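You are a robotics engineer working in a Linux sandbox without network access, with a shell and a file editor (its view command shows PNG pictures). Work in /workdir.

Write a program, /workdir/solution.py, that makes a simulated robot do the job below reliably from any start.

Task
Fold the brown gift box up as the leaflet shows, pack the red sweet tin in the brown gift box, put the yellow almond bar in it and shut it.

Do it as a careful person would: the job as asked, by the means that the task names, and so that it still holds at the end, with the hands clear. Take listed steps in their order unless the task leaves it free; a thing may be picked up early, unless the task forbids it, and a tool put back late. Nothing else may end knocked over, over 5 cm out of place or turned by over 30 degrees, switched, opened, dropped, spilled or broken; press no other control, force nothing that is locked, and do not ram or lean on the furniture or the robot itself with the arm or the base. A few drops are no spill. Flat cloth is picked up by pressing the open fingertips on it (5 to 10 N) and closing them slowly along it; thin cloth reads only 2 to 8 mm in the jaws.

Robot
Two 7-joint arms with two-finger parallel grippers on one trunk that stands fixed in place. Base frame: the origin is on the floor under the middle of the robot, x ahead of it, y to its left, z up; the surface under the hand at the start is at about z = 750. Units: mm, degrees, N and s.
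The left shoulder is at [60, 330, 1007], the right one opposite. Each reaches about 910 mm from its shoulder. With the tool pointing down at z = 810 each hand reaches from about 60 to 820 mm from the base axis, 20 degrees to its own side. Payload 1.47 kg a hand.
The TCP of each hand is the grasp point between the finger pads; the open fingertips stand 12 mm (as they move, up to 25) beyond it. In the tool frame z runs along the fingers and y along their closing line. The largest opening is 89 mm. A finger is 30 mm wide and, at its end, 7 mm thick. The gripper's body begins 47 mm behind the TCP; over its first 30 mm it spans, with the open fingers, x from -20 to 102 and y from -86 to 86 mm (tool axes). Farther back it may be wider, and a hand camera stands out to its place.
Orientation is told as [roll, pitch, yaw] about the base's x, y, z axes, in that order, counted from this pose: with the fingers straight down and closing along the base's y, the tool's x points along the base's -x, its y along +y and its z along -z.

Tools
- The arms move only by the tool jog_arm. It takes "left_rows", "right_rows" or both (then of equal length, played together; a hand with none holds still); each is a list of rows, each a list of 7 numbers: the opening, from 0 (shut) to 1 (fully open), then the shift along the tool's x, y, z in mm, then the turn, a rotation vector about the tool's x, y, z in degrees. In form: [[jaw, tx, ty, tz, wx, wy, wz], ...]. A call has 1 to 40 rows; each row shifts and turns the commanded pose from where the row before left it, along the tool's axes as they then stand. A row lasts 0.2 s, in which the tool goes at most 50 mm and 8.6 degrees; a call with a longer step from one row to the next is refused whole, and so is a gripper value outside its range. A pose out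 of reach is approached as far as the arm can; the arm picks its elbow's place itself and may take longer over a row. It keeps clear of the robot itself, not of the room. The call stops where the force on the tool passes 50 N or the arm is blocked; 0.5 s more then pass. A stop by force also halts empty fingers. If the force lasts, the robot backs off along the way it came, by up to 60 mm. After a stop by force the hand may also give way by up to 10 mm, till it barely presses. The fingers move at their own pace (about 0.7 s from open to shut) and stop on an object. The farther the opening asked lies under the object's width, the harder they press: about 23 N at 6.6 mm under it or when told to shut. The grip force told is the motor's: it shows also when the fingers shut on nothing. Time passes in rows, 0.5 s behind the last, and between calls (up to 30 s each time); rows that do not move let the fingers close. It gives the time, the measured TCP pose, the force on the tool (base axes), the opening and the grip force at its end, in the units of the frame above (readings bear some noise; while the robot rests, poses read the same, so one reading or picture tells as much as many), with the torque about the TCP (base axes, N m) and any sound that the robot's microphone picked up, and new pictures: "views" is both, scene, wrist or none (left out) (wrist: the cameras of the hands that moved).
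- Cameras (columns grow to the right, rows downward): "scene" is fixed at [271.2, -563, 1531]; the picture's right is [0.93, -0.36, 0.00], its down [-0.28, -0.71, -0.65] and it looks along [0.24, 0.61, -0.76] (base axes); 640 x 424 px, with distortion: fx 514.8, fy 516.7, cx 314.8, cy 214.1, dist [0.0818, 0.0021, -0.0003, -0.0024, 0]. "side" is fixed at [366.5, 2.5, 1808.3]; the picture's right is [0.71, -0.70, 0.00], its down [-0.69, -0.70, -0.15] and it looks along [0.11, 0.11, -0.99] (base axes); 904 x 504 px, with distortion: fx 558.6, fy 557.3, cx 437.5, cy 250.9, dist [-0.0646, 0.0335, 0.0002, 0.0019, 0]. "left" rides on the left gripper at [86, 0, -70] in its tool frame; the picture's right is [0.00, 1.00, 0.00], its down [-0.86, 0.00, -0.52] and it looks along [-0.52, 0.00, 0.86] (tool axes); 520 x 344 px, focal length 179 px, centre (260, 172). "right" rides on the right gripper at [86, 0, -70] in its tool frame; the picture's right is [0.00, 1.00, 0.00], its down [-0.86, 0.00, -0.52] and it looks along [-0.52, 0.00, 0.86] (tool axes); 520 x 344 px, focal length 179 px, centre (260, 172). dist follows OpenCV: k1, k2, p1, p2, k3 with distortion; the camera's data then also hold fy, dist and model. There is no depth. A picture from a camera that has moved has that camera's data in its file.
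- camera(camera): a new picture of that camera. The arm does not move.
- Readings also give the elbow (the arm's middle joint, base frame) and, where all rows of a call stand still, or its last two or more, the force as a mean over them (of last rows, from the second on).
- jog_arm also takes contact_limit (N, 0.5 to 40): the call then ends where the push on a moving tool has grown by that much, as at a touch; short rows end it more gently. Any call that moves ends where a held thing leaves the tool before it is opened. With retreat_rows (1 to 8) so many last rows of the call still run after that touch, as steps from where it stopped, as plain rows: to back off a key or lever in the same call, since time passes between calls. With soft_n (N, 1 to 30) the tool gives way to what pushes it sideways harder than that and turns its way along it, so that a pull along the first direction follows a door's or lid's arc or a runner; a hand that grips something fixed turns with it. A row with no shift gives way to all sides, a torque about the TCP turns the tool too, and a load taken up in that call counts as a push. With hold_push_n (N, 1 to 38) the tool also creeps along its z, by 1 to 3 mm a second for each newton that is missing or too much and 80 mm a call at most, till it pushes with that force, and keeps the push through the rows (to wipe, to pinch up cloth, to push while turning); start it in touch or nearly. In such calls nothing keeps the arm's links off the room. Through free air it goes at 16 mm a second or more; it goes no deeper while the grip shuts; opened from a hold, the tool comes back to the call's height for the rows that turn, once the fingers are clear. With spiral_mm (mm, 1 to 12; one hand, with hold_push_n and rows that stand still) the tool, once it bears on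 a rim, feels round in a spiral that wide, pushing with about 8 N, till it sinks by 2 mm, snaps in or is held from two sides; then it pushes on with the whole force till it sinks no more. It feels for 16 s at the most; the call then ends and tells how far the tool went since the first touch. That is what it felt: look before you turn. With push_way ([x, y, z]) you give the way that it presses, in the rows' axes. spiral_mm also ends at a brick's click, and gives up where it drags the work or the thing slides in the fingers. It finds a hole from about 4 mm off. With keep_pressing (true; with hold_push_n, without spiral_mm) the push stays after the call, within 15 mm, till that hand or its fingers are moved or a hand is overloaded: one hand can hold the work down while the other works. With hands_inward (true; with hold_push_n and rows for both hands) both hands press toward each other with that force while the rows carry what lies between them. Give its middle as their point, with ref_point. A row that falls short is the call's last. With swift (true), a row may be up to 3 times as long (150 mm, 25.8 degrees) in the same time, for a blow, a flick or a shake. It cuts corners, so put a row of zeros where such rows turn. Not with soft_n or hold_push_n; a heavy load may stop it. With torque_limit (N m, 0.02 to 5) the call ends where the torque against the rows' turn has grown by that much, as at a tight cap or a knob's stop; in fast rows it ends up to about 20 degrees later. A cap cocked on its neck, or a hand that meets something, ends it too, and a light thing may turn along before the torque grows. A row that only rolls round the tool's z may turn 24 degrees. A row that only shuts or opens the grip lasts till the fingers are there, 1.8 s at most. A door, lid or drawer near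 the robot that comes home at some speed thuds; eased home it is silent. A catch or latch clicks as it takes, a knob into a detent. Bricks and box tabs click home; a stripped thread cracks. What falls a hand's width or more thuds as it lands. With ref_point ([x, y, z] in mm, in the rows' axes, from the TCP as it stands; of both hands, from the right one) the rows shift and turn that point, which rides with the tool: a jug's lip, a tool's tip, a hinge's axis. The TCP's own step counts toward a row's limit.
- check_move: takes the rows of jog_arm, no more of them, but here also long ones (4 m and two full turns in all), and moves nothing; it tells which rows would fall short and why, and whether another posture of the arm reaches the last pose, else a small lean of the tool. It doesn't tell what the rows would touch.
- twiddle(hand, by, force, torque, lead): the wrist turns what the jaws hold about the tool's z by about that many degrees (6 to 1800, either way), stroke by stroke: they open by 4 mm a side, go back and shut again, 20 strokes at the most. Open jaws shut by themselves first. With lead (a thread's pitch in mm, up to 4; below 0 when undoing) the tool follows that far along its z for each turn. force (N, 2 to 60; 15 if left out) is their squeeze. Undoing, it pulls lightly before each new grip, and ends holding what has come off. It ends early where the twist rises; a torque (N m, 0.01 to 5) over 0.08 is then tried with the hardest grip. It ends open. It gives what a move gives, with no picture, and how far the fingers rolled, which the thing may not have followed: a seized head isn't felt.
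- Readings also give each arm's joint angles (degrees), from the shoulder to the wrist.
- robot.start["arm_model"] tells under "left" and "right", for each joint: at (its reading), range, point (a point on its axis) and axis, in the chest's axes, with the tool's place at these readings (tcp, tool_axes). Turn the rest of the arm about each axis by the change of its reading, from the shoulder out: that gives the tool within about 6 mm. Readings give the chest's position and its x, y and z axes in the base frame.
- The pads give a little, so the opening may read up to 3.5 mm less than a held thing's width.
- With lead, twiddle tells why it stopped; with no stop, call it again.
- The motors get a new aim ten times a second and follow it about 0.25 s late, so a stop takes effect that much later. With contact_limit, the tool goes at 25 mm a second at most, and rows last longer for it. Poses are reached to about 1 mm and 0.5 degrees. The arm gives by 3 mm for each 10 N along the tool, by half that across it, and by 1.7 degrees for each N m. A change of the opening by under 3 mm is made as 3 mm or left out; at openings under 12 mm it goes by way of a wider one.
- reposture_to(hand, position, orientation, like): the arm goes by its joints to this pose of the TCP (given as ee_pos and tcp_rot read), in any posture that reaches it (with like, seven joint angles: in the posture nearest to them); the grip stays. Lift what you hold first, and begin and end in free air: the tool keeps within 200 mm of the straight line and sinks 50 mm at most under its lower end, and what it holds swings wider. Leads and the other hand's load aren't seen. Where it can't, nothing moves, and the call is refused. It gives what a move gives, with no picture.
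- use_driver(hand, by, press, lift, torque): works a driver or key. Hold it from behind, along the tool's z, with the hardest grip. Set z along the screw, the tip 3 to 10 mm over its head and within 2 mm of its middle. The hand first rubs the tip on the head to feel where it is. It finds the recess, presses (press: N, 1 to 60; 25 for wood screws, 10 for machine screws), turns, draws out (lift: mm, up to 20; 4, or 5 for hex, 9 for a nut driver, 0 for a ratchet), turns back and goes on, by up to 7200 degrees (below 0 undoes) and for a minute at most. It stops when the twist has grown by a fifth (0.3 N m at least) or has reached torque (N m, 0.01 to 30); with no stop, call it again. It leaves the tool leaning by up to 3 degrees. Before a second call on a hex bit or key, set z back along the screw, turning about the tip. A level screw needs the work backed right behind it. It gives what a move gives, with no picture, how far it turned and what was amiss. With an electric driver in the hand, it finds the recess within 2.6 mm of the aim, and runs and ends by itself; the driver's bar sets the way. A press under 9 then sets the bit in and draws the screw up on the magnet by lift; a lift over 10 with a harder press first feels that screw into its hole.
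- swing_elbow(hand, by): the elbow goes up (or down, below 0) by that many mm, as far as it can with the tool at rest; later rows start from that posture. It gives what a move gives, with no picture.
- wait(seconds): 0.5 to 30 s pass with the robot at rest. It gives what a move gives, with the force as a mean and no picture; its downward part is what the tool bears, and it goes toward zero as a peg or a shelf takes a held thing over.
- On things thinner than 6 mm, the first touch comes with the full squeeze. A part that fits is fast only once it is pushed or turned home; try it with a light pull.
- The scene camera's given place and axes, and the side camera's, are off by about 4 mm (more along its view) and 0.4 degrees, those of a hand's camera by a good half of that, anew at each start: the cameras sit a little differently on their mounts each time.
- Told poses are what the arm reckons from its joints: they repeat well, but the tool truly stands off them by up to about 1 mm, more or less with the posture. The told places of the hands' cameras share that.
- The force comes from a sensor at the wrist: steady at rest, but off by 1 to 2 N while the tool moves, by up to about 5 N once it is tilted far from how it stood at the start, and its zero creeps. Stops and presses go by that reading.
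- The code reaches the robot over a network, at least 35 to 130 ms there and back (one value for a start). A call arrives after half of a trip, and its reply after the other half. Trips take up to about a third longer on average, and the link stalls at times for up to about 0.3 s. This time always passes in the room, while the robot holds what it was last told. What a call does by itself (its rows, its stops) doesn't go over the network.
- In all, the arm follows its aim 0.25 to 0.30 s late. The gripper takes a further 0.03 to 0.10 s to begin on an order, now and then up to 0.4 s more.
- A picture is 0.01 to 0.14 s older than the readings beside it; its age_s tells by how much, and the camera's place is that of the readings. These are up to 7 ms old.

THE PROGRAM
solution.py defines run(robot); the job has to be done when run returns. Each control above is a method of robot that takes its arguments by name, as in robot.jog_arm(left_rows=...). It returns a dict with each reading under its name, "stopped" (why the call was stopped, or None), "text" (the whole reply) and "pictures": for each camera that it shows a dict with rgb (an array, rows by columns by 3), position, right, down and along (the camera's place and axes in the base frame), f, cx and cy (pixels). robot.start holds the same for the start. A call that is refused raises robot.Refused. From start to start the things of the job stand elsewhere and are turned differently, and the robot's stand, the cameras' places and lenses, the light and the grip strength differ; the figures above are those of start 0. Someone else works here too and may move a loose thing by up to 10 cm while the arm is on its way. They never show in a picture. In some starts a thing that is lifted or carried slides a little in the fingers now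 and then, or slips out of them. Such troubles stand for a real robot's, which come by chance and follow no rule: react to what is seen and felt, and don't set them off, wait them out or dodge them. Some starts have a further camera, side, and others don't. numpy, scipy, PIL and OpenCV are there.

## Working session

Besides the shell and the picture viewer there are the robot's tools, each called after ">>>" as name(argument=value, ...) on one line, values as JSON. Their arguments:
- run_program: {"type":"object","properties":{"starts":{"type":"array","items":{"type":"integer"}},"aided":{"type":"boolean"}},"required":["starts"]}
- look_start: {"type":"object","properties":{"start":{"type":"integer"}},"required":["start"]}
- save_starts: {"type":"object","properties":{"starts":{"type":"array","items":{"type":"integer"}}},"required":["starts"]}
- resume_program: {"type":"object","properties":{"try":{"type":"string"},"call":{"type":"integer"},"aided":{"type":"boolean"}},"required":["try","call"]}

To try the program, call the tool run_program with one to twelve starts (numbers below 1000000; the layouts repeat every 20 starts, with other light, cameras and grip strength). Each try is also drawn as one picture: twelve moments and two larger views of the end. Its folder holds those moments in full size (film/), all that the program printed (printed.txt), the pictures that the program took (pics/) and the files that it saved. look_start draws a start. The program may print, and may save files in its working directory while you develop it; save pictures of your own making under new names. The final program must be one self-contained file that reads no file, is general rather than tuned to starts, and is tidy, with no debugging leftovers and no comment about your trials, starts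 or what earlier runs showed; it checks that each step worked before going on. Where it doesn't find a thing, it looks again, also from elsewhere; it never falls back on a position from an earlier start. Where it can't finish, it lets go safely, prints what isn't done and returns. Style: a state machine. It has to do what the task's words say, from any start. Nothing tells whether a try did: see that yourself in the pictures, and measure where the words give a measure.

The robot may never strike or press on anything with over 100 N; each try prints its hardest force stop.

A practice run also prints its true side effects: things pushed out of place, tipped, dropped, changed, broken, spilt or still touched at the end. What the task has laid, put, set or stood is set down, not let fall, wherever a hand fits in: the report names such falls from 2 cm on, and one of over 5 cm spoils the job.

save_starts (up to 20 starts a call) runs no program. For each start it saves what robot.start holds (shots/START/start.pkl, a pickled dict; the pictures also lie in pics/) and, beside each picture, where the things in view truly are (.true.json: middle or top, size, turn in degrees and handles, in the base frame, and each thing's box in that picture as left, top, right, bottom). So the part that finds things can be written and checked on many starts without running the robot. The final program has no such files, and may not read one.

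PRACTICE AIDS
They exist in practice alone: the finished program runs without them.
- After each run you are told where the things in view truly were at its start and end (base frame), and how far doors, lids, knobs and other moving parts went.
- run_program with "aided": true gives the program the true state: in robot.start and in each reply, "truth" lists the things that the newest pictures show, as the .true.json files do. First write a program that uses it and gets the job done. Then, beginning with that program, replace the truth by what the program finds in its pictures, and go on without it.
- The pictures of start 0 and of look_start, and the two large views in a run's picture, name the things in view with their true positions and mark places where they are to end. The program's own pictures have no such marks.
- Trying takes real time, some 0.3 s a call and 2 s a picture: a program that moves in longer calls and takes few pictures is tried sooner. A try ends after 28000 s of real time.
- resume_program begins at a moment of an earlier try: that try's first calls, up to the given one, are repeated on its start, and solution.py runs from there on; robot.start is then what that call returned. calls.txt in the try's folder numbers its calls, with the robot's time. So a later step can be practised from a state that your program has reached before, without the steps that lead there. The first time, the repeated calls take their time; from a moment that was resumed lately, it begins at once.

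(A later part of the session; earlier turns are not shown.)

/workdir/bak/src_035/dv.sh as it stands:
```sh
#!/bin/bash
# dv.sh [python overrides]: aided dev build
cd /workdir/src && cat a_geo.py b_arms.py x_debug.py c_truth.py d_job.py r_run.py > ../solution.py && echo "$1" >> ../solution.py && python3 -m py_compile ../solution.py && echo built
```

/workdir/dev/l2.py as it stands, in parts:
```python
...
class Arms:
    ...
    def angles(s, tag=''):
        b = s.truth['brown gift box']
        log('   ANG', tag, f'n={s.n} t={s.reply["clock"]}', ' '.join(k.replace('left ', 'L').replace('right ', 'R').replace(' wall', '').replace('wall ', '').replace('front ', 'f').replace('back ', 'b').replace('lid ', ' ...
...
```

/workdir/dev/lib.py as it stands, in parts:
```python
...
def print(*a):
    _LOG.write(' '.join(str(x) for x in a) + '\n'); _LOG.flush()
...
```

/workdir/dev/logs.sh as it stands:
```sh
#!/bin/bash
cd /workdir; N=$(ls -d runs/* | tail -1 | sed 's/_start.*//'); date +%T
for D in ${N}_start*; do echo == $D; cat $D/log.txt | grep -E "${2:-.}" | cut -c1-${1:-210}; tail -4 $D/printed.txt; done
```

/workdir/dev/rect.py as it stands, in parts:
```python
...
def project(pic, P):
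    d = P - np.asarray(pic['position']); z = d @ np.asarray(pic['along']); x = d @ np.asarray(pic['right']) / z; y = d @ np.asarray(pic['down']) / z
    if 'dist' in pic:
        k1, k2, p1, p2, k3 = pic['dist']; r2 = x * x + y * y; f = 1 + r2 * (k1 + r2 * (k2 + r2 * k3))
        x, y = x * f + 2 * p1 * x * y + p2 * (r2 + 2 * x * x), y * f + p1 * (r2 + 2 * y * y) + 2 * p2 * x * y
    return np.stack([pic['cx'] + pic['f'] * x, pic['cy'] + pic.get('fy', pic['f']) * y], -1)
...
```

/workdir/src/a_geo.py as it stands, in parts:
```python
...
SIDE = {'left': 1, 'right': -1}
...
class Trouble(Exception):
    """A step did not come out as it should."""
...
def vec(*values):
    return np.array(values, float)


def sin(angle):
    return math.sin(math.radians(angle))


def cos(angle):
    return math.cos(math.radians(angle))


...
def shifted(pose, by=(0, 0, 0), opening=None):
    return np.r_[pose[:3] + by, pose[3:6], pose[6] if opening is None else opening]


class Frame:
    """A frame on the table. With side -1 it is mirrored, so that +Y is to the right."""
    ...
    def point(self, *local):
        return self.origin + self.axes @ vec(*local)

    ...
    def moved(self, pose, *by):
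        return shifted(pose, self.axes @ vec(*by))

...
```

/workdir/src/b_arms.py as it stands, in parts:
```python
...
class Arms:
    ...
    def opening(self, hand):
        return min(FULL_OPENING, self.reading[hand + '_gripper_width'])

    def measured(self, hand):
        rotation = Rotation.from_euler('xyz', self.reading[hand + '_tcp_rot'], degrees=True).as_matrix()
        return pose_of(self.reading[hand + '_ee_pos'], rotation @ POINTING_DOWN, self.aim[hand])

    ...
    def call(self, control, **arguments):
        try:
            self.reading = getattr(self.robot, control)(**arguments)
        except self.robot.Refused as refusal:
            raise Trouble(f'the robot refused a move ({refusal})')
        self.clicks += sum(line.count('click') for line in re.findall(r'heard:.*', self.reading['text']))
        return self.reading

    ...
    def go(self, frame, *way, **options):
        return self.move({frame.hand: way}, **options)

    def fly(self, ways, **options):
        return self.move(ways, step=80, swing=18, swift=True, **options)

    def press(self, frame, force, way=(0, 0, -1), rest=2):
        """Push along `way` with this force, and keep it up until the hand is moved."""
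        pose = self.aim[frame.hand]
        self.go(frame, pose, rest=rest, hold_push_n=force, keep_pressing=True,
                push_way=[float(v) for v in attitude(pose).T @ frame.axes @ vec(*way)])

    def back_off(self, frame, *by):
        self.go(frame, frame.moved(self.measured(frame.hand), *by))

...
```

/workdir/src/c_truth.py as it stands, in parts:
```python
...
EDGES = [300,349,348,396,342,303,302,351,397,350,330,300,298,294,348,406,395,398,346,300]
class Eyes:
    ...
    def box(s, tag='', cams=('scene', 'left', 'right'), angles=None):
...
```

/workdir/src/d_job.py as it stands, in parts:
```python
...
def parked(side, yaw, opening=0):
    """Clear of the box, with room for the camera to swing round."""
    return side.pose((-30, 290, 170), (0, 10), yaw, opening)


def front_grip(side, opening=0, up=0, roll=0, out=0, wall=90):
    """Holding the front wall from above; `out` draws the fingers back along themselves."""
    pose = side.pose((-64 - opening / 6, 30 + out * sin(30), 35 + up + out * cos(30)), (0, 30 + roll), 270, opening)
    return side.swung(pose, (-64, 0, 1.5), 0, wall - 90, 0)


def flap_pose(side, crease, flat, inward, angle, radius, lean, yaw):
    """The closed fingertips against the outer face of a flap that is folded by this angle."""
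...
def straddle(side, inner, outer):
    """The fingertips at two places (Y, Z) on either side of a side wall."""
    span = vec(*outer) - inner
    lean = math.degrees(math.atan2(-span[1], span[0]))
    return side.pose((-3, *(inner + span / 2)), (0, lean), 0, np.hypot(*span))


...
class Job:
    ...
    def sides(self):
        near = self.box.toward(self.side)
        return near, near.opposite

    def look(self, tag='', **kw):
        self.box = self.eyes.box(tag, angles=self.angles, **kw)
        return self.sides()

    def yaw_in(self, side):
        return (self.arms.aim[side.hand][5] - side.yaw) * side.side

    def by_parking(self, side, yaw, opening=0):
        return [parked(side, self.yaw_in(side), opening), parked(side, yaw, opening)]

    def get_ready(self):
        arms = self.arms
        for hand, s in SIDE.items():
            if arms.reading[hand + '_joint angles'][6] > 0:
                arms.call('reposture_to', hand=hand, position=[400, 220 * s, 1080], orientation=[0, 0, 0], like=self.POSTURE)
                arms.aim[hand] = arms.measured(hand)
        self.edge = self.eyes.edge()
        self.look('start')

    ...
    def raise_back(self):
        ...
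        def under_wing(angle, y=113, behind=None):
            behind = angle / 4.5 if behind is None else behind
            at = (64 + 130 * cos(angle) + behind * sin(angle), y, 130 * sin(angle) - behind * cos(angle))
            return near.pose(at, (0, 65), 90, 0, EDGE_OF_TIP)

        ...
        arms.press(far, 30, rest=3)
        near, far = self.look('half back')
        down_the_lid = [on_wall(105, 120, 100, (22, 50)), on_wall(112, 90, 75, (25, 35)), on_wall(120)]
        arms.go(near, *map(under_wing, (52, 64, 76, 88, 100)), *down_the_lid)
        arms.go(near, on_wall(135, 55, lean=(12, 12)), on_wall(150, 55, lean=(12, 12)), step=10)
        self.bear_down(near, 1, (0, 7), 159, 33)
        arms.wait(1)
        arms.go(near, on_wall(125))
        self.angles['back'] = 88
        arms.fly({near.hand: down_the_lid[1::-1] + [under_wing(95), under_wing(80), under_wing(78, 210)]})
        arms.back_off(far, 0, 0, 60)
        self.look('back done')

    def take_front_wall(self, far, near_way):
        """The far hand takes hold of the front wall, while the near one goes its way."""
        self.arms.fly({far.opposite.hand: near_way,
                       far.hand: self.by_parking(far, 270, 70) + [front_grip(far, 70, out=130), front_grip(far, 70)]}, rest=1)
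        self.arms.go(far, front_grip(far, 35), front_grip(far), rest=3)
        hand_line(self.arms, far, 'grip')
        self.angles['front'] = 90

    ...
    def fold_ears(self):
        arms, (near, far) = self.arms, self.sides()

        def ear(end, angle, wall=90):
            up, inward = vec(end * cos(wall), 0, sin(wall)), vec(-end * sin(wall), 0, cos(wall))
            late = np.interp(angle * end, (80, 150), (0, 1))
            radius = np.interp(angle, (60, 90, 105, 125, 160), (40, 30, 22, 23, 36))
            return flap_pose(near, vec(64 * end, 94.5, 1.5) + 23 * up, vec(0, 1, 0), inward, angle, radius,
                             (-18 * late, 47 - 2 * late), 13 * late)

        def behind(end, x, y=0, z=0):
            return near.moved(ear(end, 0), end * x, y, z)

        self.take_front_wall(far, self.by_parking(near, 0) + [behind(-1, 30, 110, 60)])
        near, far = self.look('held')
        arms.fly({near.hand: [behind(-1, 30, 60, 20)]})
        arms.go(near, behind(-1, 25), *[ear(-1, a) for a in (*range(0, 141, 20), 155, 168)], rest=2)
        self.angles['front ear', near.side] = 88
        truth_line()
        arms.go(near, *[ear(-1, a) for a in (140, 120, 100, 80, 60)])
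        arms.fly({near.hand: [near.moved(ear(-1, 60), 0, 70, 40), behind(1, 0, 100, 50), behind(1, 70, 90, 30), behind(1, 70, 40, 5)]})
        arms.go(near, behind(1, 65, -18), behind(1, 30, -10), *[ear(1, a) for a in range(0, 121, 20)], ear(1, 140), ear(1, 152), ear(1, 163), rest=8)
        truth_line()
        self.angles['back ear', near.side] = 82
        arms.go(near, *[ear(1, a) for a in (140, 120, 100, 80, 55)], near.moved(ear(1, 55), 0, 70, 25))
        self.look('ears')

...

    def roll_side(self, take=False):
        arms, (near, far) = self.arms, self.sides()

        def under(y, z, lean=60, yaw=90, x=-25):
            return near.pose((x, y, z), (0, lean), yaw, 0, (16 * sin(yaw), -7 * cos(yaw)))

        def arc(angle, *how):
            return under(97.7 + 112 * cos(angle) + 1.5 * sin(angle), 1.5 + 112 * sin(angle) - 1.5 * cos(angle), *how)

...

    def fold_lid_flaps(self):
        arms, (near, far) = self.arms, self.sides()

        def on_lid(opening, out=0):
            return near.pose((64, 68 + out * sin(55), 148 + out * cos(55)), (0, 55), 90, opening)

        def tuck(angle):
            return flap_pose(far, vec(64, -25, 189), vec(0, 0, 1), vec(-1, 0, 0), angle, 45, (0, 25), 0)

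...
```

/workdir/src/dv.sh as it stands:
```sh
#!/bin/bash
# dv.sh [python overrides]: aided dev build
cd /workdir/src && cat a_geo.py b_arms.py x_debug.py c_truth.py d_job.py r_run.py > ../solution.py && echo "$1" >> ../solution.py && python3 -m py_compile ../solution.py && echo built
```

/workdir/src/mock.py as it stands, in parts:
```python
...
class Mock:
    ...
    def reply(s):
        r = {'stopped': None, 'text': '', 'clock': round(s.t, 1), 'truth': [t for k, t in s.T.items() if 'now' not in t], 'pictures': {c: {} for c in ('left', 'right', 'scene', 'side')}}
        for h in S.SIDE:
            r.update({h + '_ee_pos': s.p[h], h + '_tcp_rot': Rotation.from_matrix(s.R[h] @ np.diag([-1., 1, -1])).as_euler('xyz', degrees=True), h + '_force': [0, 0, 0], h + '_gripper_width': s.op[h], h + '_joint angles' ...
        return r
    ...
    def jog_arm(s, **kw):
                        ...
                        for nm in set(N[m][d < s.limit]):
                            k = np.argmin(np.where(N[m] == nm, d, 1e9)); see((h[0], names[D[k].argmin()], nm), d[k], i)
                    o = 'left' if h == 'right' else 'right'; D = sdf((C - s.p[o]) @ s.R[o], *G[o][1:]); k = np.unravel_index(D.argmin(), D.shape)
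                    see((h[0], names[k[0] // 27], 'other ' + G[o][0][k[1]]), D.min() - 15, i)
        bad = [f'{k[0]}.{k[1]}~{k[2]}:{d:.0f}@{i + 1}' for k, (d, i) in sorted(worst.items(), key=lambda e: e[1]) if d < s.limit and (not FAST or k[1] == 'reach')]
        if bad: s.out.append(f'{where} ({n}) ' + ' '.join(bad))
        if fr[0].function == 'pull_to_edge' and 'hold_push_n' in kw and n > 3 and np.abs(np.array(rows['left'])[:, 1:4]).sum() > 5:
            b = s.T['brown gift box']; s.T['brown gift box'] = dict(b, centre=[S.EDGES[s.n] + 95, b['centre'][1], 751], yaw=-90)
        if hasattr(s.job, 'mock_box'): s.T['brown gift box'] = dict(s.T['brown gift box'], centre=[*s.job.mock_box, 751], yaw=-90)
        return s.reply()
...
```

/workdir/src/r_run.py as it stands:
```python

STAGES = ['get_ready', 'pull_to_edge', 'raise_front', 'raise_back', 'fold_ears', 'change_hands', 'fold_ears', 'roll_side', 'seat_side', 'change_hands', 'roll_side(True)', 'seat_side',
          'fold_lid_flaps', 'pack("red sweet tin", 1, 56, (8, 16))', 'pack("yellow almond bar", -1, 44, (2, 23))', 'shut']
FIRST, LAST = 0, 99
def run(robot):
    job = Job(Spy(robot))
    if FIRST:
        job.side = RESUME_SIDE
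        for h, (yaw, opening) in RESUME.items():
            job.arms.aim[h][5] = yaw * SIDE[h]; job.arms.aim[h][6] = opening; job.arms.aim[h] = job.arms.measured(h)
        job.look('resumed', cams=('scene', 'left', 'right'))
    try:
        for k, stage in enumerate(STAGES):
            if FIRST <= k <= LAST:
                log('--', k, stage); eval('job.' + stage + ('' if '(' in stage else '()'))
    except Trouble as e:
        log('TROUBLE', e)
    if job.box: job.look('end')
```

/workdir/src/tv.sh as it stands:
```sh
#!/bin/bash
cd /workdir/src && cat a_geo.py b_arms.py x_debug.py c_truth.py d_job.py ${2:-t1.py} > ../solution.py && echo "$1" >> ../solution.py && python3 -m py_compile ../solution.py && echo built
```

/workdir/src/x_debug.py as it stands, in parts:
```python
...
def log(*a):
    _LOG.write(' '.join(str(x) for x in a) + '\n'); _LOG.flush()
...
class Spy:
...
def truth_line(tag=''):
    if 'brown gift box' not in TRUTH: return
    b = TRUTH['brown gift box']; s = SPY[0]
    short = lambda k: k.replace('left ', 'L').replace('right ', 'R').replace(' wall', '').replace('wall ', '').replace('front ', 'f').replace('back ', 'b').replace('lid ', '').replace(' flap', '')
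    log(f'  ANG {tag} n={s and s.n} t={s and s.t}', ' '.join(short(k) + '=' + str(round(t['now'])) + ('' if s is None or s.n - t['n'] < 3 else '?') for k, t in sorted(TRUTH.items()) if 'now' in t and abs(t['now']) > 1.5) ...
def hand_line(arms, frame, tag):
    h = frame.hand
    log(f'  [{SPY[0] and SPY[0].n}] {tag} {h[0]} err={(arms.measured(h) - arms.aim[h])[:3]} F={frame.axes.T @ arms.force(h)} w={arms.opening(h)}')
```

```bash
cd /workdir/src; python3 - <<'E'
s=open('d_job.py').read()
s=s.replace('''            at = (64 + 130 * cos(angle) + behind * sin(angle), y, 130 * sin(angle) - behind * cos(angle))
''','''            radius = np.interp(angle, (25, 45), (135, 155))
            at = (64 + radius * cos(angle) + behind * sin(angle), y, radius * sin(angle) - behind * cos(angle))
''')
s=s.replace('''        self.angles['back'] = 88
''','''        self.angles['back'] = 93
        self.angles['wing', near.side] = 8
''')
s=s.replace('''        arms.back_off(far, 0, 0, 60)
        self.look('back done')
''','''        arms.back_off(far, 0, 0, 60)
        self.side = -self.side
        self.look('back done')
''')
s=s.replace('''            return flap_pose(near, vec(64 * end, 94.5, 1.5) + 23 * up, vec(0, 1, 0), inward, angle, radius,
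                             (-18 * late, 47 - 2 * late), 13 * late)
''','''            lean = 47 - 2 * late + (end > 0) * np.interp(angle, (40, 80), (10, 0))
            return flap_pose(near, vec(64 * end, 94.5, 1.5) + 23 * up, vec(0, 1, 0), inward, angle, radius,
                             (-18 * late, lean), 13 * late)
''')
s=s.replace('''        near, far = self.look('held')
''','''        room = min(self.edge + 145, 470) - self.box.origin[0]
        if room > 10:
            self.mock_box = self.box.origin[0] + room, self.box.origin[1]
            arms.go(far, shifted(front_grip(far, up=2), (room, 0, 0)), shifted(front_grip(far), (room, 0, 0)), step=20)
        near, far = self.look('held')
''')
a=s.index("    def roll_side("); b=s.index("    def fold_lid_flaps")
s=s[:a]+'''    def raise_side(self, take=False):
        arms, (near, far) = self.arms, self.sides()

        def under(y, z, lean=60, yaw=90, x=-25):
            return near.pose((x, y, z), (0, lean), yaw, 0, (16 * sin(yaw), -7 * cos(yaw)))

        def arc(angle, *how):
            return under(97.7 + 112 * cos(angle) + 1.5 * sin(angle), 1.5 + 112 * sin(angle) - 1.5 * cos(angle), *how)

        if take:
            self.take_front_wall(far, self.by_parking(near, 90) + [under(265, 60)])
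        else:
            arms.fly({near.hand: self.by_parking(near, 90)[1:] * self.straighten(near) + [under(250, 110, 50, 45), under(265, 60)]})
        arms.go(far, front_grip(far, up=33, roll=12), rest=1)
        arms.go(near, under(250, 52), under(205, 50))
        arms.go(far, front_grip(far, up=1, wall=90 if take else 80))
        arms.press(far, 12)
        near, far = self.look('flap down')
        arms.go(near, arc(40), arc(55, 55, 80), arc(70, 50, 45), arc(85, 45, 10, -15), arc(97, 45, 0, -10))
        self.angles['outer', near.side] = 90
        arms.go(far, front_grip(far, wall=90 if take else 88)); truth_line('raised')

    def roll_side(self):
        arms, (near, far) = self.arms, self.sides()
        places = ((84, 112, 84.1, 111.9), (80, 111, 95, 98), (77, 110, 108, 84), (74, 108, 118, 71), (65, 101, 112, 66), (59, 93, 108, 61),
                  (55, 83, 104, 57), (54, 72, 101, 52), (54, 64, 100, 48), (53, 54, 100, 43), (53, 45, 100, 38),
                  (56, 35, 100, 31), (62, 25, 100, 25), (67, 19, 100, 19), (72, 15, 100, 15))
        arms.go(near, *[straddle(near, p[:2], p[2:]) for p in places], step=5, swing=4)
        self.angles['top', near.side] = self.angles['inner', near.side] = 90
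        self.look('dip')

    def seat_side(self):
        """Squeeze the rolled wall, then press its top with the palm until its tabs click into the floor."""
        arms, (near, far) = self.arms, self.sides()

        def astride(z, opening, x=-3, lean=0):
            return near.pose((x, 94.5, z), (-lean, 0), 0, opening)

        def jaws(opening):
            arms.go(near, shifted(arms.aim[near.hand], opening=opening), rest=1)

        clicks = arms.clicks
        for height in (19, 21, 23, 23, 23):
            gap = max(10, arms.opening(near.hand) - 8)
            arms.go(near, shifted(straddle(near, (99.2 - gap, height), (99.2, height)), opening=0), rest=3)
            hand_line(arms, near, 'squeeze'); truth_line()
            if arms.opening(near.hand) < 12:
                break
        else:
            raise Trouble('a side wall would not roll in')
        arms.go(near, astride(20, 14), astride(20, 14), astride(28, 14, 20, 33))
        arms.press(near, 8)
        for force in (26, 30, 34):
            if arms.clicks < clicks + 2:
                jaws(0)
                arms.press(near, force, rest=4)
                jaws(14)
                hand_line(arms, near, 'seat'); truth_line()
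        arms.back_off(near, 0, 0, 4)
        arms.press(near, 24, rest=4)
        hand_line(arms, near, 'again'); truth_line()
        arms.go(near, astride(40, 24, 10, 25), astride(90, 24, -10, 15))
        self.look('seated')
        if arms.clicks < clicks + 2:
            raise Trouble('a side wall did not click home')

'''+s[b:]
s=s.replace('''    def by_parking(self, side, yaw, opening=0):
        return [parked(side, self.yaw_in(side), opening), parked(side, yaw, opening)]
''','''    def straighten(self, side):
        """Bring an arm whose joints have wound up back to its usual posture. Tells whether it had to."""
        arms, joints = self.arms, self.arms.reading[side.hand + '_joint angles']
        if joints[5] > 0 and joints[0] < 145 and joints[2] > -140:
            return False
        log('   straighten', side.hand, joints)
        pose = parked(side, self.yaw_in(side), arms.aim[side.hand][6])
        arms.go(side, pose, side.moved(pose, 0, 60, 130))
        self.reposture(side.hand, side.point(-30, 350, 330))
        return True

    def reposture(self, hand, position):
        self.arms.call('reposture_to', hand=hand, position=list(position), orientation=[0, 0, 0], like=self.POSTURE)
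        self.arms.aim[hand][5] = 0
        self.arms.aim[hand] = self.arms.measured(hand)

    def by_parking(self, side, yaw, opening=0):
        self.straighten(side)
        return [parked(side, self.yaw_in(side), opening), parked(side, yaw, opening)]
''')
s=s.replace('''                arms.call('reposture_to', hand=hand, position=[400, 220 * s, 1080], orientation=[0, 0, 0], like=self.POSTURE)
                arms.aim[hand] = arms.measured(hand)
''','''                self.reposture(hand, (400, 220 * s, 1080))
''')
s=s.replace("            arms.fly({near.hand: self.by_parking(near, 90)[1:] * self.straighten(near) + [under(250, 110, 50, 45), under(265, 60)]})\n",
"            self.straighten(near)\n            arms.fly({near.hand: [under(250, 110, 50, 45), under(265, 60)]})\n")
open('d_job.py','w').write(s)
s=open('r_run.py').read()
s=s.replace("'roll_side', 'seat_side', 'change_hands', 'roll_side(True)', 'seat_side',","'raise_side', 'roll_side', 'seat_side', 'change_hands', 'raise_side(True)', 'roll_side', 'seat_side',")
s=s.replace("        job.side = RESUME_SIDE\n","        job.side = RESUME_SIDE; job.edge = EDGES[LAYOUT]\n")
open('r_run.py','w').write(s)
s=open('mock.py').read()
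s=s.replace("[0] * 6 + [-100]","[0] * 5 + [50, -100]")
open('mock.py','w').write(s)
E
./dv.sh; python3 mock.py all 12;  python3 mock.py 12 6 'raise_back|fold_ears' | cut -c1-220
```

```text
built
time 146 ['TROUBLE a side wall did not click home\n', 'TROUBLE a side wall did not click home\n', 'TROUBLE a side wall did not click home\n', 'TROUBLE a side wall did not click home\n', 'TROUBLE a side wall did not click home\n', 'TROUBLE a side wall did not click home\n', 'TROUBLE a side wall did not click home\n', 'TROUBLE a side wall did not click home\n', 'TROUBLE a side wall did not click home\n', 'TROUBLE a side wall did not click home\n', 'TROUBLE a side wall did not click home\n', 'TROUBLE a side wall did not click home\n', 'TROUBLE a side wall did not click home\n', 'TROUBLE a side wall did not click home\n', 'TROUBLE a side wall did not click home\n', 'TROUBLE a side wall did not click home\n', 'TROUBLE a side wall did not click home\n', 'TROUBLE a side wall did not click home\n', 'TROUBLE a side wall did not click home\n', 'TROUBLE a side wall did not click home\n']
12 raise_back:476 (1) r.fing~front:-4@1
12 raise_back:479 (2) r.fing~front:-4@2
12 raise_back:480 (1) r.fing~front:6@1
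12 raise_back:483 (1) r.fing~floor:2@1 r.fing~table:5@1
12 raise_back:484 (4) r.fing~floor:2@1 r.fing~table:5@1
12 raise_back:491 (1) r.fing~inner-:3@1 r.fing~table:5@1
12 raise_back:492 (4) r.fing~inner-:3@1 r.fing~table:5@1
12 raise_back:495 (14) l.fing~wing+:-4@1
12 raise_back:502F (7) l.body~wing+:-26@1 l.link~wing+:-15@2 l.body~lid:-14@1 l.fing~wing+:-4@3 l.fing~lid:-4@1 l.fing~back:-0@1 l.body~tuck:4@1
12 fold_ears:511 (5) l.fing~front:-4@2
12 fold_ears:537 (4) l.fing~front:-4@1
12 fold_ears:540 (14) r.body~front ear-:-7@12 r.fing~front ear-:-4@4 r.link~front ear-:5@7 r.link~front:6@12
12 fold_ears:543 (5) r.fing~front ear-:-4@1
12 fold_ears:545 (24) r.body~wing-:-8@9 r.fing~back ear-:-4@6 r.link~wing-:-2@8 r.bbox~wing-:-0@16 r.link~inner-:4@6 r.link~back ear-:4@9 r.link~front ear-:5@16 r.fing~front ear-:5@15
12 fold_ears:548 (10) r.body~wing-:-8@7 r.fing~back ear-:-4@1 r.link~wing-:-1@8 r.bbox~wing-:6@1 r.fing~front ear-:6@1
12 fold_ears:509F (24) r.fing~front:3@23
12 fold_ears:511 (5) r.fing~front:-4@2
12 fold_ears:540 (14) l.body~front ear+:-7@12 l.fing~front ear+:-4@4 l.link~front ear+:5@7 l.link~front:6@12
12 fold_ears:543 (5) l.fing~front ear+:-4@1
12 fold_ears:545 (24) l.body~wing+:-11@10 l.link~wing+:-9@8 l.fing~back ear+:-4@6 l.bbox~wing+:-1@16 l.link~inner+:4@6 l.link~back ear+:4@9 l.link~front ear+:5@16 l.fing~front ear+:5@15
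12 fold_ears:548 (10) l.body~wing+:-11@6 l.link~wing+:-9@7 l.fing~back ear+:-4@1 l.bbox~wing+:5@1 l.fing~front ear+:6@1
time 146 ['TROUBLE a side wall did not click home\n']
```

```bash
cd /workdir/src; python3 - <<'E'
s=open('d_job.py').read()
s=s.replace('''            late = np.interp(angle * end, (80, 150), (0, 1))
''','''            late = np.interp(angle * end, (0, 70), (0, 1))
''')
s=s.replace('''            lean = 47 - 2 * late + (end > 0) * np.interp(angle, (40, 80), (10, 0))
''','''            lean = np.interp(angle, (80, 130), (56, 45)) if end > 0 else 47
''')
open('d_job.py','w').write(s)
s=open('mock.py').read()
s=s.replace("        if hasattr(s.job, 'mock_box')","        if fr[0].function in ('seat_side', 'jaws') and 'hold_push_n' in kw: s.job.arms.clicks += 1\n        if hasattr(s.job, 'mock_box')")
open('mock.py','w').write(s)
E
./dv.sh; python3 mock.py all 12;  python3 mock.py 12 6 'fold_ears' | cut -c1-220
```

```text
built
8 fold_lid_flaps:649F (24) r.reach~:8@24
16 fold_lid_flaps:649F (24) r.reach~:11@24
time 261 []
12 fold_ears:511 (5) l.fing~front:-4@2
12 fold_ears:537 (4) l.fing~front:-4@1
12 fold_ears:540 (14) r.body~front ear-:-7@12 r.fing~front ear-:-4@4 r.link~front ear-:5@7 r.link~front:6@12
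12 fold_ears:543 (5) r.fing~front ear-:-4@1
12 fold_ears:545 (24) r.fing~back ear-:-4@8 r.bbox~wing-:-0@16 r.body~wing-:0@12 r.link~inner-:1@11 r.fing~back:3@12 r.link~table:4@11 r.fing~front ear-:4@14 r.link~front ear-:5@16 r.link~wing-:5@12 r.link~top-:5@12
12 fold_ears:548 (7) r.fing~back ear-:-4@1 r.body~wing-:0@3 r.link~inner-:1@4 r.fing~back:3@3 r.link~table:4@4 r.fing~front ear-:4@1 r.link~wing-:5@4 r.link~top-:5@4
12 fold_ears:509F (24) r.fing~front:3@23
12 fold_ears:511 (5) r.fing~front:-4@2
12 fold_ears:540 (14) l.body~front ear+:-7@12 l.fing~front ear+:-4@4 l.link~front ear+:5@7 l.link~front:6@12
12 fold_ears:543 (5) l.fing~front ear+:-4@1
12 fold_ears:545 (24) l.fing~back ear+:-4@8 l.body~wing+:-1@12 l.bbox~wing+:-1@16 l.link~wing+:-0@12 l.link~inner+:1@11 l.fing~back:3@12 l.link~table:4@11 l.fing~front ear+:4@14 l.link~front ear+:5@16 l.link~top+:5@12
12 fold_ears:548 (7) l.fing~back ear+:-4@1 l.body~wing+:-1@3 l.link~wing+:-0@4 l.link~inner+:1@4 l.fing~back:3@3 l.link~tin:3@6 l.link~table:4@4 l.fing~front ear+:4@1 l.link~top+:5@4 l.bbox~wing+:6@1
time 261 []
```

```bash
cd /workdir/src; sed -i 's/(80, 130), (56, 45))/(80, 130), (55, 45))/' d_job.py; cat > t1.py <<'E'
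def run(robot):
    job = Job(Spy(robot)); job.side = 1; arms = job.arms
    for h, (yaw, opening) in {'left': (0, 0), 'right': (270, 0)}.items():
        arms.aim[h][5] = yaw * SIDE[h]; arms.aim[h][6] = opening; arms.aim[h] = arms.measured(h)
    job.box = Frame(392, 58, 2); near, far = job.sides()
    def roll(*places, **options):
        arms.go(near, *[straddle(near, p[:2], p[2:]) for p in places], **options)
    job.roll_side()
    arms.go(near, near.pose((-3, 90, 25), opening=30), near.pose((-3, 105, 70), opening=40), near.pose((-3, 125, 120), opening=40))
    near, far = job.look('sprung', cams=('scene',))
    for p in ((135, 125, 180, 70), (105, 92, 152, 40), (85, 95, 130, 43), (70, 98, 115, 48), (58, 95, 101, 50), (55, 83, 101, 52), (54, 72, 101, 52), (54, 64, 100, 48), (53, 54, 100, 43), (53, 45, 100, 38),
             (56, 35, 100, 31), (62, 25, 100, 25), (67, 19, 100, 19), (72, 15, 100, 15)):
        roll(p, step=10); hand_line(arms, near, str(p)); truth_line()
    job.look('dip', cams=('scene',))
    try: job.seat_side()
    except Trouble as e: log(e)
E
./tv.sh
```

```text
built
```

>>> resume_program(try="036_start0", call=102, aided=true)

```text
start 0: the program ran to its end; ended at 179 s after 33 calls; force stops 0; side effects: gift box front is still touched; picture: runs/039_start0/film.png
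truly, at the start (base frame, mm): brown gift box middle [467.0, 54.0, 751.0], turned -83.0 degrees; red sweet tin middle [487.0, 353.0, 760.0], turned -94.0 degrees; brown gift box inside top [471.0, 54.0, 753.0], turned -83.0 degrees; yellow almond bar middle [494.0, -253.0, 759.0], turned -91.0 degrees; brown gift box left inner wall middle [442.0, 251.0, 751.0], turned to 0.0 degrees (shut 90.0, open 0.0); brown gift box left wall top middle [447.0, 217.0, 751.0], turned to 0.0 degrees (shut 90.0, open 0.0); brown gift box left outer wall middle [451.0, 183.0, 751.0], turned to 0.0 degrees (shut 90.0, open 0.0); brown gift box left front ear middle [358.0, 165.0, 751.0], turned to -0.0 degrees (shut 90.0, open 0.0); brown gift box left back ear middle [545.0, 188.0, 751.0], turned to 0.0 degrees (shut 90.0, open 0.0); brown gift box right front ear middle [388.0, -80.0, 751.0], turned to -0.0 degrees (shut 90.0, open 0.0); brown gift box front wall middle [372.0, 42.0, 751.0], turned to 0.0 degrees (shut 90.0, open 0.0); brown gift box right outer wall middle [482.0, -75.0, 751.0], turned to 0.0 degrees (shut 90.0, open 0.0); brown gift box right wall top middle [487.0, -110.0, 751.0], turned to 0.0 degrees (shut 90.0, open 0.0); brown gift box right inner wall middle [491.0, -144.0, 751.0], turned to 0.0 degrees (shut 90.0, open 0.0); brown gift box back wall middle [562.0, 65.0, 751.0], turned to -0.0 degrees (shut 90.0, open 0.0); brown gift box left lid wing middle [643.0, 187.0, 751.0], turned to 0.0 degrees (shut 90.0, open 0.0)
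truly, at the end (base frame, mm): brown gift box middle [390.0, 55.0, 752.0], turned -88.0 degrees; red sweet tin middle [487.0, 353.0, 760.0], turned -94.0 degrees; brown gift box inside top [394.0, 55.0, 753.0], turned -88.0 degrees; yellow almond bar middle [494.0, -253.0, 759.0], turned -91.0 degrees; brown gift box front wall middle [325.0, 53.0, 783.0], turned to 88.3 degrees (shut 90.0, open 0.0); brown gift box left wall top middle [387.0, 150.0, 815.0], turned to 88.8 degrees (shut 90.0, open 0.0); brown gift box right front ear middle [358.0, -43.0, 783.0], turned to 86.2 degrees (shut 90.0, open 0.0); brown gift box left inner wall middle [387.0, 146.0, 784.0], turned to 90.6 degrees (shut 90.0, open 0.0); brown gift box left outer wall middle [387.0, 154.0, 783.0], turned to 89.5 degrees (shut 90.0, open 0.0); brown gift box left front ear middle [351.0, 149.0, 783.0], turned to 89.5 degrees (shut 90.0, open 0.0); brown gift box left lid wing middle [455.0, 168.0, 878.0], turned to 0.2 degrees (shut 90.0, open 0.0); brown gift box left back ear middle [423.0, 152.0, 783.0], turned to 89.5 degrees (shut 90.0, open 0.0); brown gift box right back ear middle [431.0, -41.0, 783.0], turned to 84.0 degrees (shut 90.0, open 0.0); brown gift box right outer wall middle [395.0, -75.0, 752.0], turned to 0.6 degrees (shut 90.0, open 0.0); brown gift box lid middle [459.0, 58.0, 877.0], turned to -0.5 degrees (shut 90.0, open 0.0); brown gift box back wall middle [455.0, 58.0, 783.0], turned to 88.1 degrees (shut 90.0, open 0.0)
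truly, parts that move: brown gift box left inner wall turns from 90 (shut) to 0 (open) degrees: 0 at the start, 0 to 109.3 on the way, 90.6 at the end; brown gift box left wall top turns from 90 (shut) to 0 (open) degrees: 0 at the start, 0 to 89.6 on the way, 88.8 at the end; brown gift box left outer wall turns from 90 (shut) to 0 (open) degrees: 0 at the start, 0 to 90.4 on the way, 89.5 at the end; brown gift box left front ear turns from 90 (shut) to 0 (open) degrees: -0 at the start, -0 to 90.1 on the way, 89.5 at the end; brown gift box left back ear turns from 90 (shut) to 0 (open) degrees: 0 at the start, 0 to 90.1 on the way, 89.5 at the end; brown gift box right front ear turns from 90 (shut) to 0 (open) degrees: -0 at the start, -0 to 86.2 on the way, 86.2 at the end; brown gift box front wall turns from 90 (shut) to 0 (open) degrees: 0 at the start, 0 to 88.3 on the way, 88.3 at the end; brown gift box right outer wall turns from 90 (shut) to 0 (open) degrees: 0 at the start, 0 to 0.7 on the way, 0.6 at the end
```

```bash
cd /workdir; dev/logs.sh 170 | sed -e 's/ Rbear.*Rwing=[0-9?]*//; s/ Rbear=84 Rfear=86//; s/err=\[[^]]*\]//; s/ANG.*back=/ b/; s/L.ear=90 //g' | cut -c1-120
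```

```text
00:44:17
== runs/039_start0
   b85 front=88 Lbear=89 Linner=72 Louter=89 Ltop=89 [390, 56, 752] 3.0 0
   b85 front=88 Lbear=84 Lfear=87 Linner=37 Louter=51 Ltop=46 [391, 55, 752] 2.0 0
  [7] (135, 125, 180, 70) l  F=[-3.   1.9  1.9] w=70.8
   b85 front=88 Lbear=84 Lfear=87 Linner=37 Louter=51 Ltop=46 [391, 55, 752] 2.0 0
  [8] (105, 92, 152, 40) l  F=[-2.3  1.6  1.9] w=70.8
   b85 front=88 Lbear=84 Lfear=87 Linner=37 Louter=51 Ltop=47 [391, 55, 752] 2.0 0
  [9] (85, 95, 130, 43) l  F=[-2.7  2.3  2.8] w=68.1
   b85 front=88 Lbear=85 Lfear=87 Linner=37 Louter=59 Ltop=48 [391, 55, 752] 2.0 0
  [10] (70, 98, 115, 48) l  F=[-2.4  2.6  2.2] w=68.1
   b85 front=88 Lbear=86 Lfear=87 Linner=37 Louter=68 Ltop=47 [391, 55, 752] 2.0 0
  [11] (58, 95, 101, 50) l  F=[-2.2  2.9  2. ] w=62.1
   b85 front=88 Lbear=89 Lfear=89 Linner=37 Louter=85 Ltop=47 [391, 54, 752] 2.0 0
  [12] (55, 83, 101, 52) l  F=[-2.   2.3  0.5] w=55.5
   b85 front=88 Lbear=89 Lfear=89 Linner=37 Louter=86 Ltop=47 [391, 55, 753] 2.0 1
  [13] (54, 72, 101, 52) l  F=[-1.3  1.4  1.4] w=51.6
   b85 front=88 Lbear=89 Lfear=89 Linner=39 Louter=86 Ltop=53 [391, 55, 752] 2.0 0
  [14] (54, 64, 100, 48) l  F=[-0.8  1.4  1.7] w=48.0
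   b85 front=88 Lbear=89 Lfear=89 Linner=43 Louter=87 Ltop=59 [391, 54, 752] 2.0 0
  [15] (53, 54, 100, 43) l  F=[-1.   1.   2.2] w=47.7
   b85 front=88 Lbear=89 Lfear=89 Linner=48 Louter=86 Ltop=66 [391, 55, 752] 2.0 0
  [16] (53, 45, 100, 38) l  F=[-1.5  0.4  1.8] w=48.0
   b85 front=88 Lbear=89 Lfear=89 Linner=51 Louter=87 Ltop=71 [391, 55, 752] 2.0 0
  [17] (56, 35, 100, 31) l  F=[-0.3 -0.6  1.4] w=44.7
   b85 front=88 Lbear=89 Lfear=89 Linner=57 Louter=86 Ltop=77 [390, 55, 752] 2.0 0
  [18] (62, 25, 100, 25) l  F=[-0.7  0.3  1.2] w=38.4
   b85 front=88 Lbear=89 Lfear=89 Linner=62 Louter=88 Ltop=84 [391, 55, 752] 2.0 0
  [19] (67, 19, 100, 19) l  F=[0.3 0.1 2. ] w=31.2
   b85 front=88 Lbear=89 Linner=66 Louter=89 Ltop=90 [391, 54, 752] 2.0 0
  [20] (72, 15, 100, 15) l  F=[-0.6 -1.3  1.2] w=28.5
   b85 front=88 Lbear=89 Linner=70 Louter=89 Ltop=90 [391, 55, 752] 2.0 0
   b85 front=88 Lbear=89 Linner=70 Louter=89 Ltop=90 [391, 55, 752] 2.0 0
  [22] squeeze l  F=[ 0.8  4.  -1.7] w=9.6
   b85 front=88 Linner=109 Louter=90 Ltop=71 [391, 52, 752] 2.0 0
  [25] t=171.3  ['heard: click, click']
  [27] seat l  F=[-5.5  2.4 20.1] w=14.4
   b88 front=88 Linner=90 Louter=90 Ltop=89 [390, 55, 752] 2.0 0
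  [29] again l  F=[-5.9  3.7 22.8] w=14.4
   b88 front=88 Linner=91 Louter=90 Ltop=89 [390, 55, 752] 2.0 0
   b88 front=88 Linner=91 Louter=90 Ltop=89 [390, 55, 752] 2.0 0
```

```bash
cd /workdir
cp -r src bak/src_039
cat > dev/looks.py <<'E'
import sys,pickle,glob,cv2,numpy as np
d,cams=sys.argv[1],sys.argv[2].split(',')
ims=[]
for f in sorted(glob.glob(f'/workdir/runs/{d}/look*.pkl'))[int(sys.argv[3]):int(sys.argv[4])]:
    L=pickle.load(open(f,'rb'))
    for c in cams:
        im=cv2.resize(np.ascontiguousarray(L['pics'][c]['rgb'][...,::-1]),(312,206),interpolation=cv2.INTER_AREA) if c in L['pics'] else np.zeros((206,312,3),np.uint8)
        cv2.putText(im,f[-6:-4]+' '+L['tag']+' '+c[0],(3,14),0,.5,(0,255,255),1); ims.append(im)
while len(ims)%6: ims.append(ims[0]*0)
cv2.imwrite('/workdir/w/looks.png',np.vstack([np.hstack(ims[i:i+6]) for i in range(0,len(ims),6)]))
E
python3 dev/looks.py 036_start2 left,right,scene 0 14; python3 - <<'E'
import pickle
L=pickle.load(open('/workdir/runs/036_start2/look01.pkl','rb'))
for c,p in L['pics'].items(): print(c,{k:v for k,v in p.items() if k!='rgb'})
E
ls runs/036_start2/look* | wc -l
```

```text
scene {'position': array([ 187.8, -715.9, 1407.2]), 'right': array([ 0.8287, -0.5598,  0.    ]), 'down': array([-0.3485, -0.5159, -0.7826]), 'along': array([ 0.438 ,  0.6485, -0.6226]), 'f': 558.8, 'cx': 314.8, 'cy': 214.1, 'fy': 560.8, 'dist': array([ 0.0818,  0.0021, -0.0003, -0.0024,  0.    ]), 'model': 'radial', 'age_s': 0.031}
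left {'position': array([ 354.7,  142.9, 1083.1]), 'right': array([-2.e-04,  1.e+00, -4.e-04]), 'down': array([8.563e-01, 4.000e-04, 5.165e-01]), 'along': array([ 5.165e-01, -3.000e-04, -8.563e-01]), 'f': 179.4, 'cx': 260.0, 'cy': 172.0, 'age_s': 0.033}
right {'position': array([ 337.7, -188.5, 1123.4]), 'right': array([ 0.0032,  1.    , -0.0021]), 'down': array([ 0.856 , -0.0017,  0.5171]), 'along': array([ 0.5171, -0.0034, -0.856 ]), 'f': 179.4, 'cx': 260.0, 'cy': 172.0, 'age_s': 0.021}
32
```

View /workdir/w/looks.png

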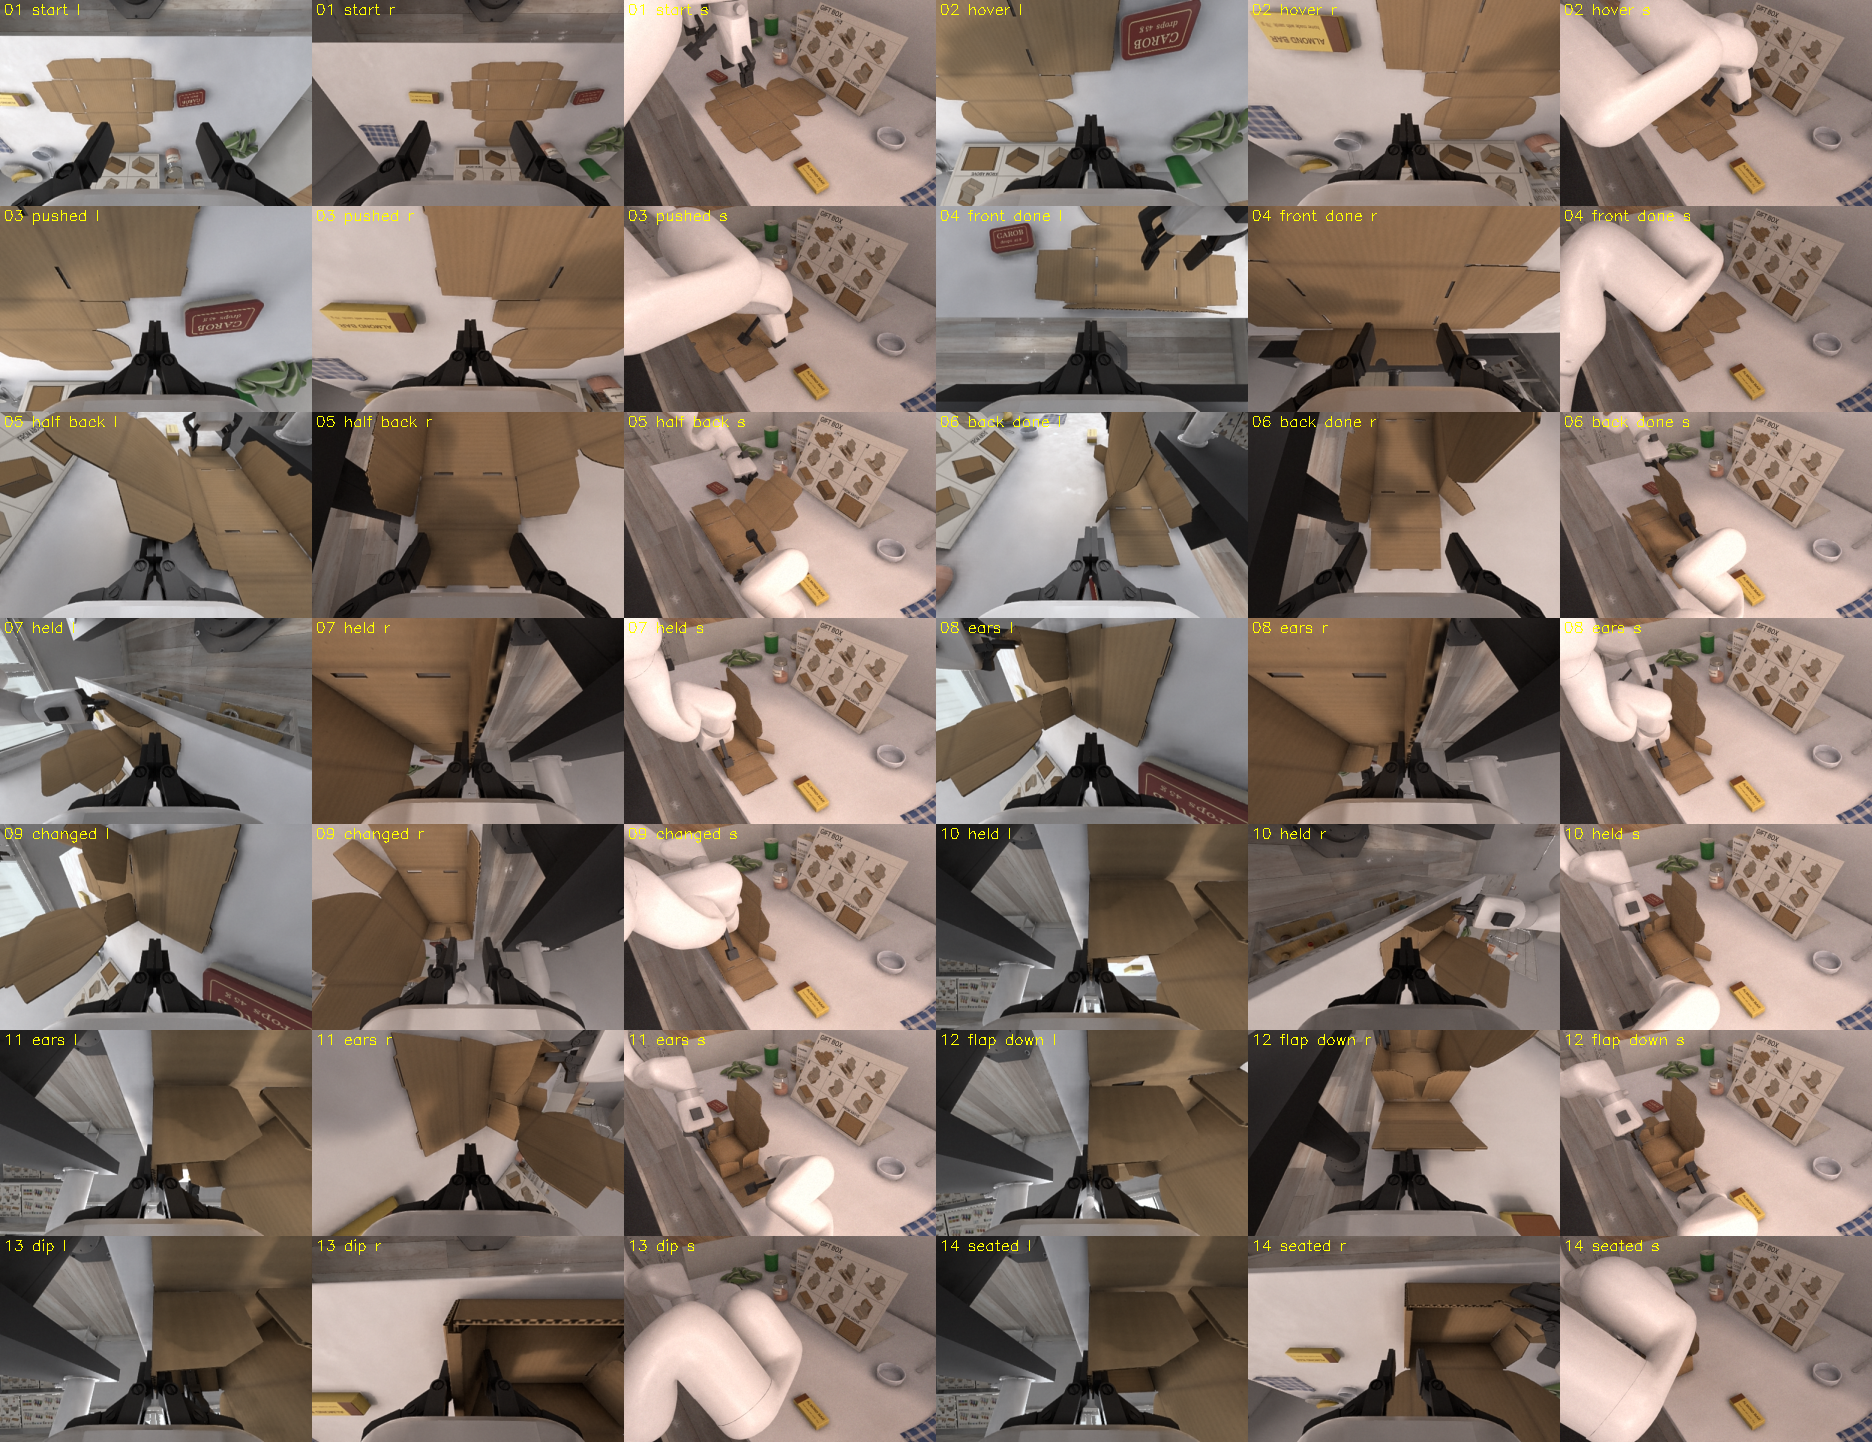

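```bash
cd /workdir; cat /tmp/edge.py | head -40; cat > w/col.py <<'E'
import pickle,glob,json,cv2,numpy as np,sys
sys.path.insert(0,'/workdir/dev'); from rect import project
np.set_printoptions(precision=2,suppress=True,linewidth=200)
def chroma(rgb):
    l=np.log(cv2.GaussianBlur(rgb.astype(np.float32),(0,0),.8)+4); return np.dstack([l[...,0]-l[...,2],l[...,1]-l[...,2],l.mean(2)])
P=np.zeros((900,900,3),np.uint8)+255
for n in range(20):
    d=pickle.load(open(f'shots/{n}/start.pkl','rb')); T={}
    for f in glob.glob(f'shots/{n}/pics/*.true.json'): T.update({t['name']:t for t in json.load(open(f))['things']})
    row=[]
    for c,p in d['pictures'].items():
        ch=chroma(p['rgb']); br=ch[...,2]>np.percentile(ch[...,2],60); w=np.median(ch[br],0); ch=ch-w
        row.append(f'{c[:2]}{w}')
        for name,(l,wd,h),col in (('brown gift box',(180,110,3),(0,90,160)),('red sweet tin',(84,48,20),(0,0,255)),('yellow almond bar',(104,38,18),(0,200,200))):
            t=T[name]; a=np.radians(t['yaw']); q=(np.random.rand(60,2)-.5)*(l,wd)
            X=np.c_[t['centre'][0]+q[:,0]*np.cos(a)-q[:,1]*np.sin(a),t['centre'][1]+q[:,0]*np.sin(a)+q[:,1]*np.cos(a),np.full(60,750+h)]
            uv=project(p,X); uv=np.asarray(uv[0] if isinstance(uv,tuple) else uv).round().astype(int)
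            ok=(uv[:,0]>0)&(uv[:,1]>0)&(uv[:,0]<ch.shape[1])&(uv[:,1]<ch.shape[0])
            for v in ch[uv[ok,1],uv[ok,0]]: cv2.circle(P,(int(150+v[0]*400),int(750-v[1]*400)),1,col,-1)
        for v in ch.reshape(-1,3)[np.random.randint(0,ch.size//3,150)]: cv2.circle(P,(int(150+v[0]*400),int(750-v[1]*400)),0,(200,100,0) if v[2]>-1.2 else (0,0,0),-1)
    if n<8: print(n,*row)
for k in np.arange(0,1.9,.25): cv2.line(P,(int(150+k*400),0),(int(150+k*400),900),(220,220,220)); cv2.line(P,(0,int(750-k*400)),(900,int(750-k*400)),(220,220,220))
cv2.imwrite('w/col.png',P)
E
python3 w/col.py
```

```text
import pickle,json,math,sys,numpy as np,cv2
sys.path.insert(0,'dev'); from rect import project
res={}
out=[]
for s in range(20):
    st=pickle.load(open(f'shots/{s}/start.pkl','rb'))
    T={t['name']:t for t in json.load(open(f'shots/{s}/pics/000_side.true.json'))['things']}
    b=T['brown gift box']; c=b['centre']
    ys,xs=np.meshgrid(np.arange(-450,451,2.),np.arange(-330,-90,1.))
    P=np.stack([c[0]+xs,c[1]+ys,0*xs+750.],-1)
    pic=st['pictures']['side']; uv=project(pic,P).astype(np.float32)-.5
    v=cv2.remap(pic['rgb'],uv[...,0],uv[...,1],cv2.INTER_LINEAR)
    L=np.log(cv2.GaussianBlur(v.astype(np.float32)[...,2],(0,0),1.5)+20); G=np.clip(np.gradient(L,axis=0),-.03,.03)
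    best=(-1,)
    for a in np.arange(-14,14,.25):
        for o in range(-215,-120):
            r=np.round(o+330+ys[0]*math.tan(math.radians(a))).astype(int); ok=(r>=0)&(r<240)
            sc=G[r[ok],np.nonzero(ok)[0]].sum()
            if sc>best[0]: best=(sc,a,o)
    print(s,c[:2],b['yaw']+90,'edge dx',best[2],'yaw',-best[1],'score',round(best[0],1)); res[(int(c[0]),int(c[1]))]=(c[0]+best[2],c[1],-best[1])
print(res)
pic=pickle.load(open('shots/0/start.pkl','rb'))['pictures']['side']
for u,v in ((205,243),(400,504)):
    d=np.array(pic['along'])+np.array(pic['right'])*(u-pic['cx'])/pic['f']+np.array(pic['down'])*(v-pic['cy'])/pic['f']; print(np.array(pic['position'])+d*(740-pic['position'][2])/d[2])
0 sc[-0.04 -0.04  5.32] ri[-0.02 -0.02  5.28] le[-0.02 -0.04  5.24] si[-0.   -0.03  5.24]
1 sc[0.08 0.   5.16] ri[ 0.03 -0.01  5.3 ] le[-0.   -0.03  5.12] si[ 0.   -0.02  5.26]
2 sc[0.19 0.05 5.23] ri[0.11 0.03 5.23] le[-0.02 -0.02  5.24] si[0.09 0.01 5.18]
3 sc[-0.29 -0.14  5.14] ri[ 0.06 -0.    5.28] le[-0.02 -0.03  5.4 ] si[-0.   -0.03  5.2 ]
4 sc[0.05 0.02 5.07] ri[0.09 0.04 5.09] le[-0.04 -0.02  5.33] si[0.09 0.04 5.2 ]
5 sc[ 0.01 -0.    5.16] ri[ 0.02 -0.01  5.2 ] le[0.03 0.02 5.22] si[0.05 0.01 5.11]
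6 sc[ 0.04 -0.01  5.08] ri[-0.02 -0.02  5.03] le[ 0.03 -0.02  5.21] si[0.04 0.   5.23]
7 sc[0.06 0.03 5.22] ri[0.03 0.01 5.18] le[-0.01 -0.02  5.39] si[0.03 0.   5.28]
```

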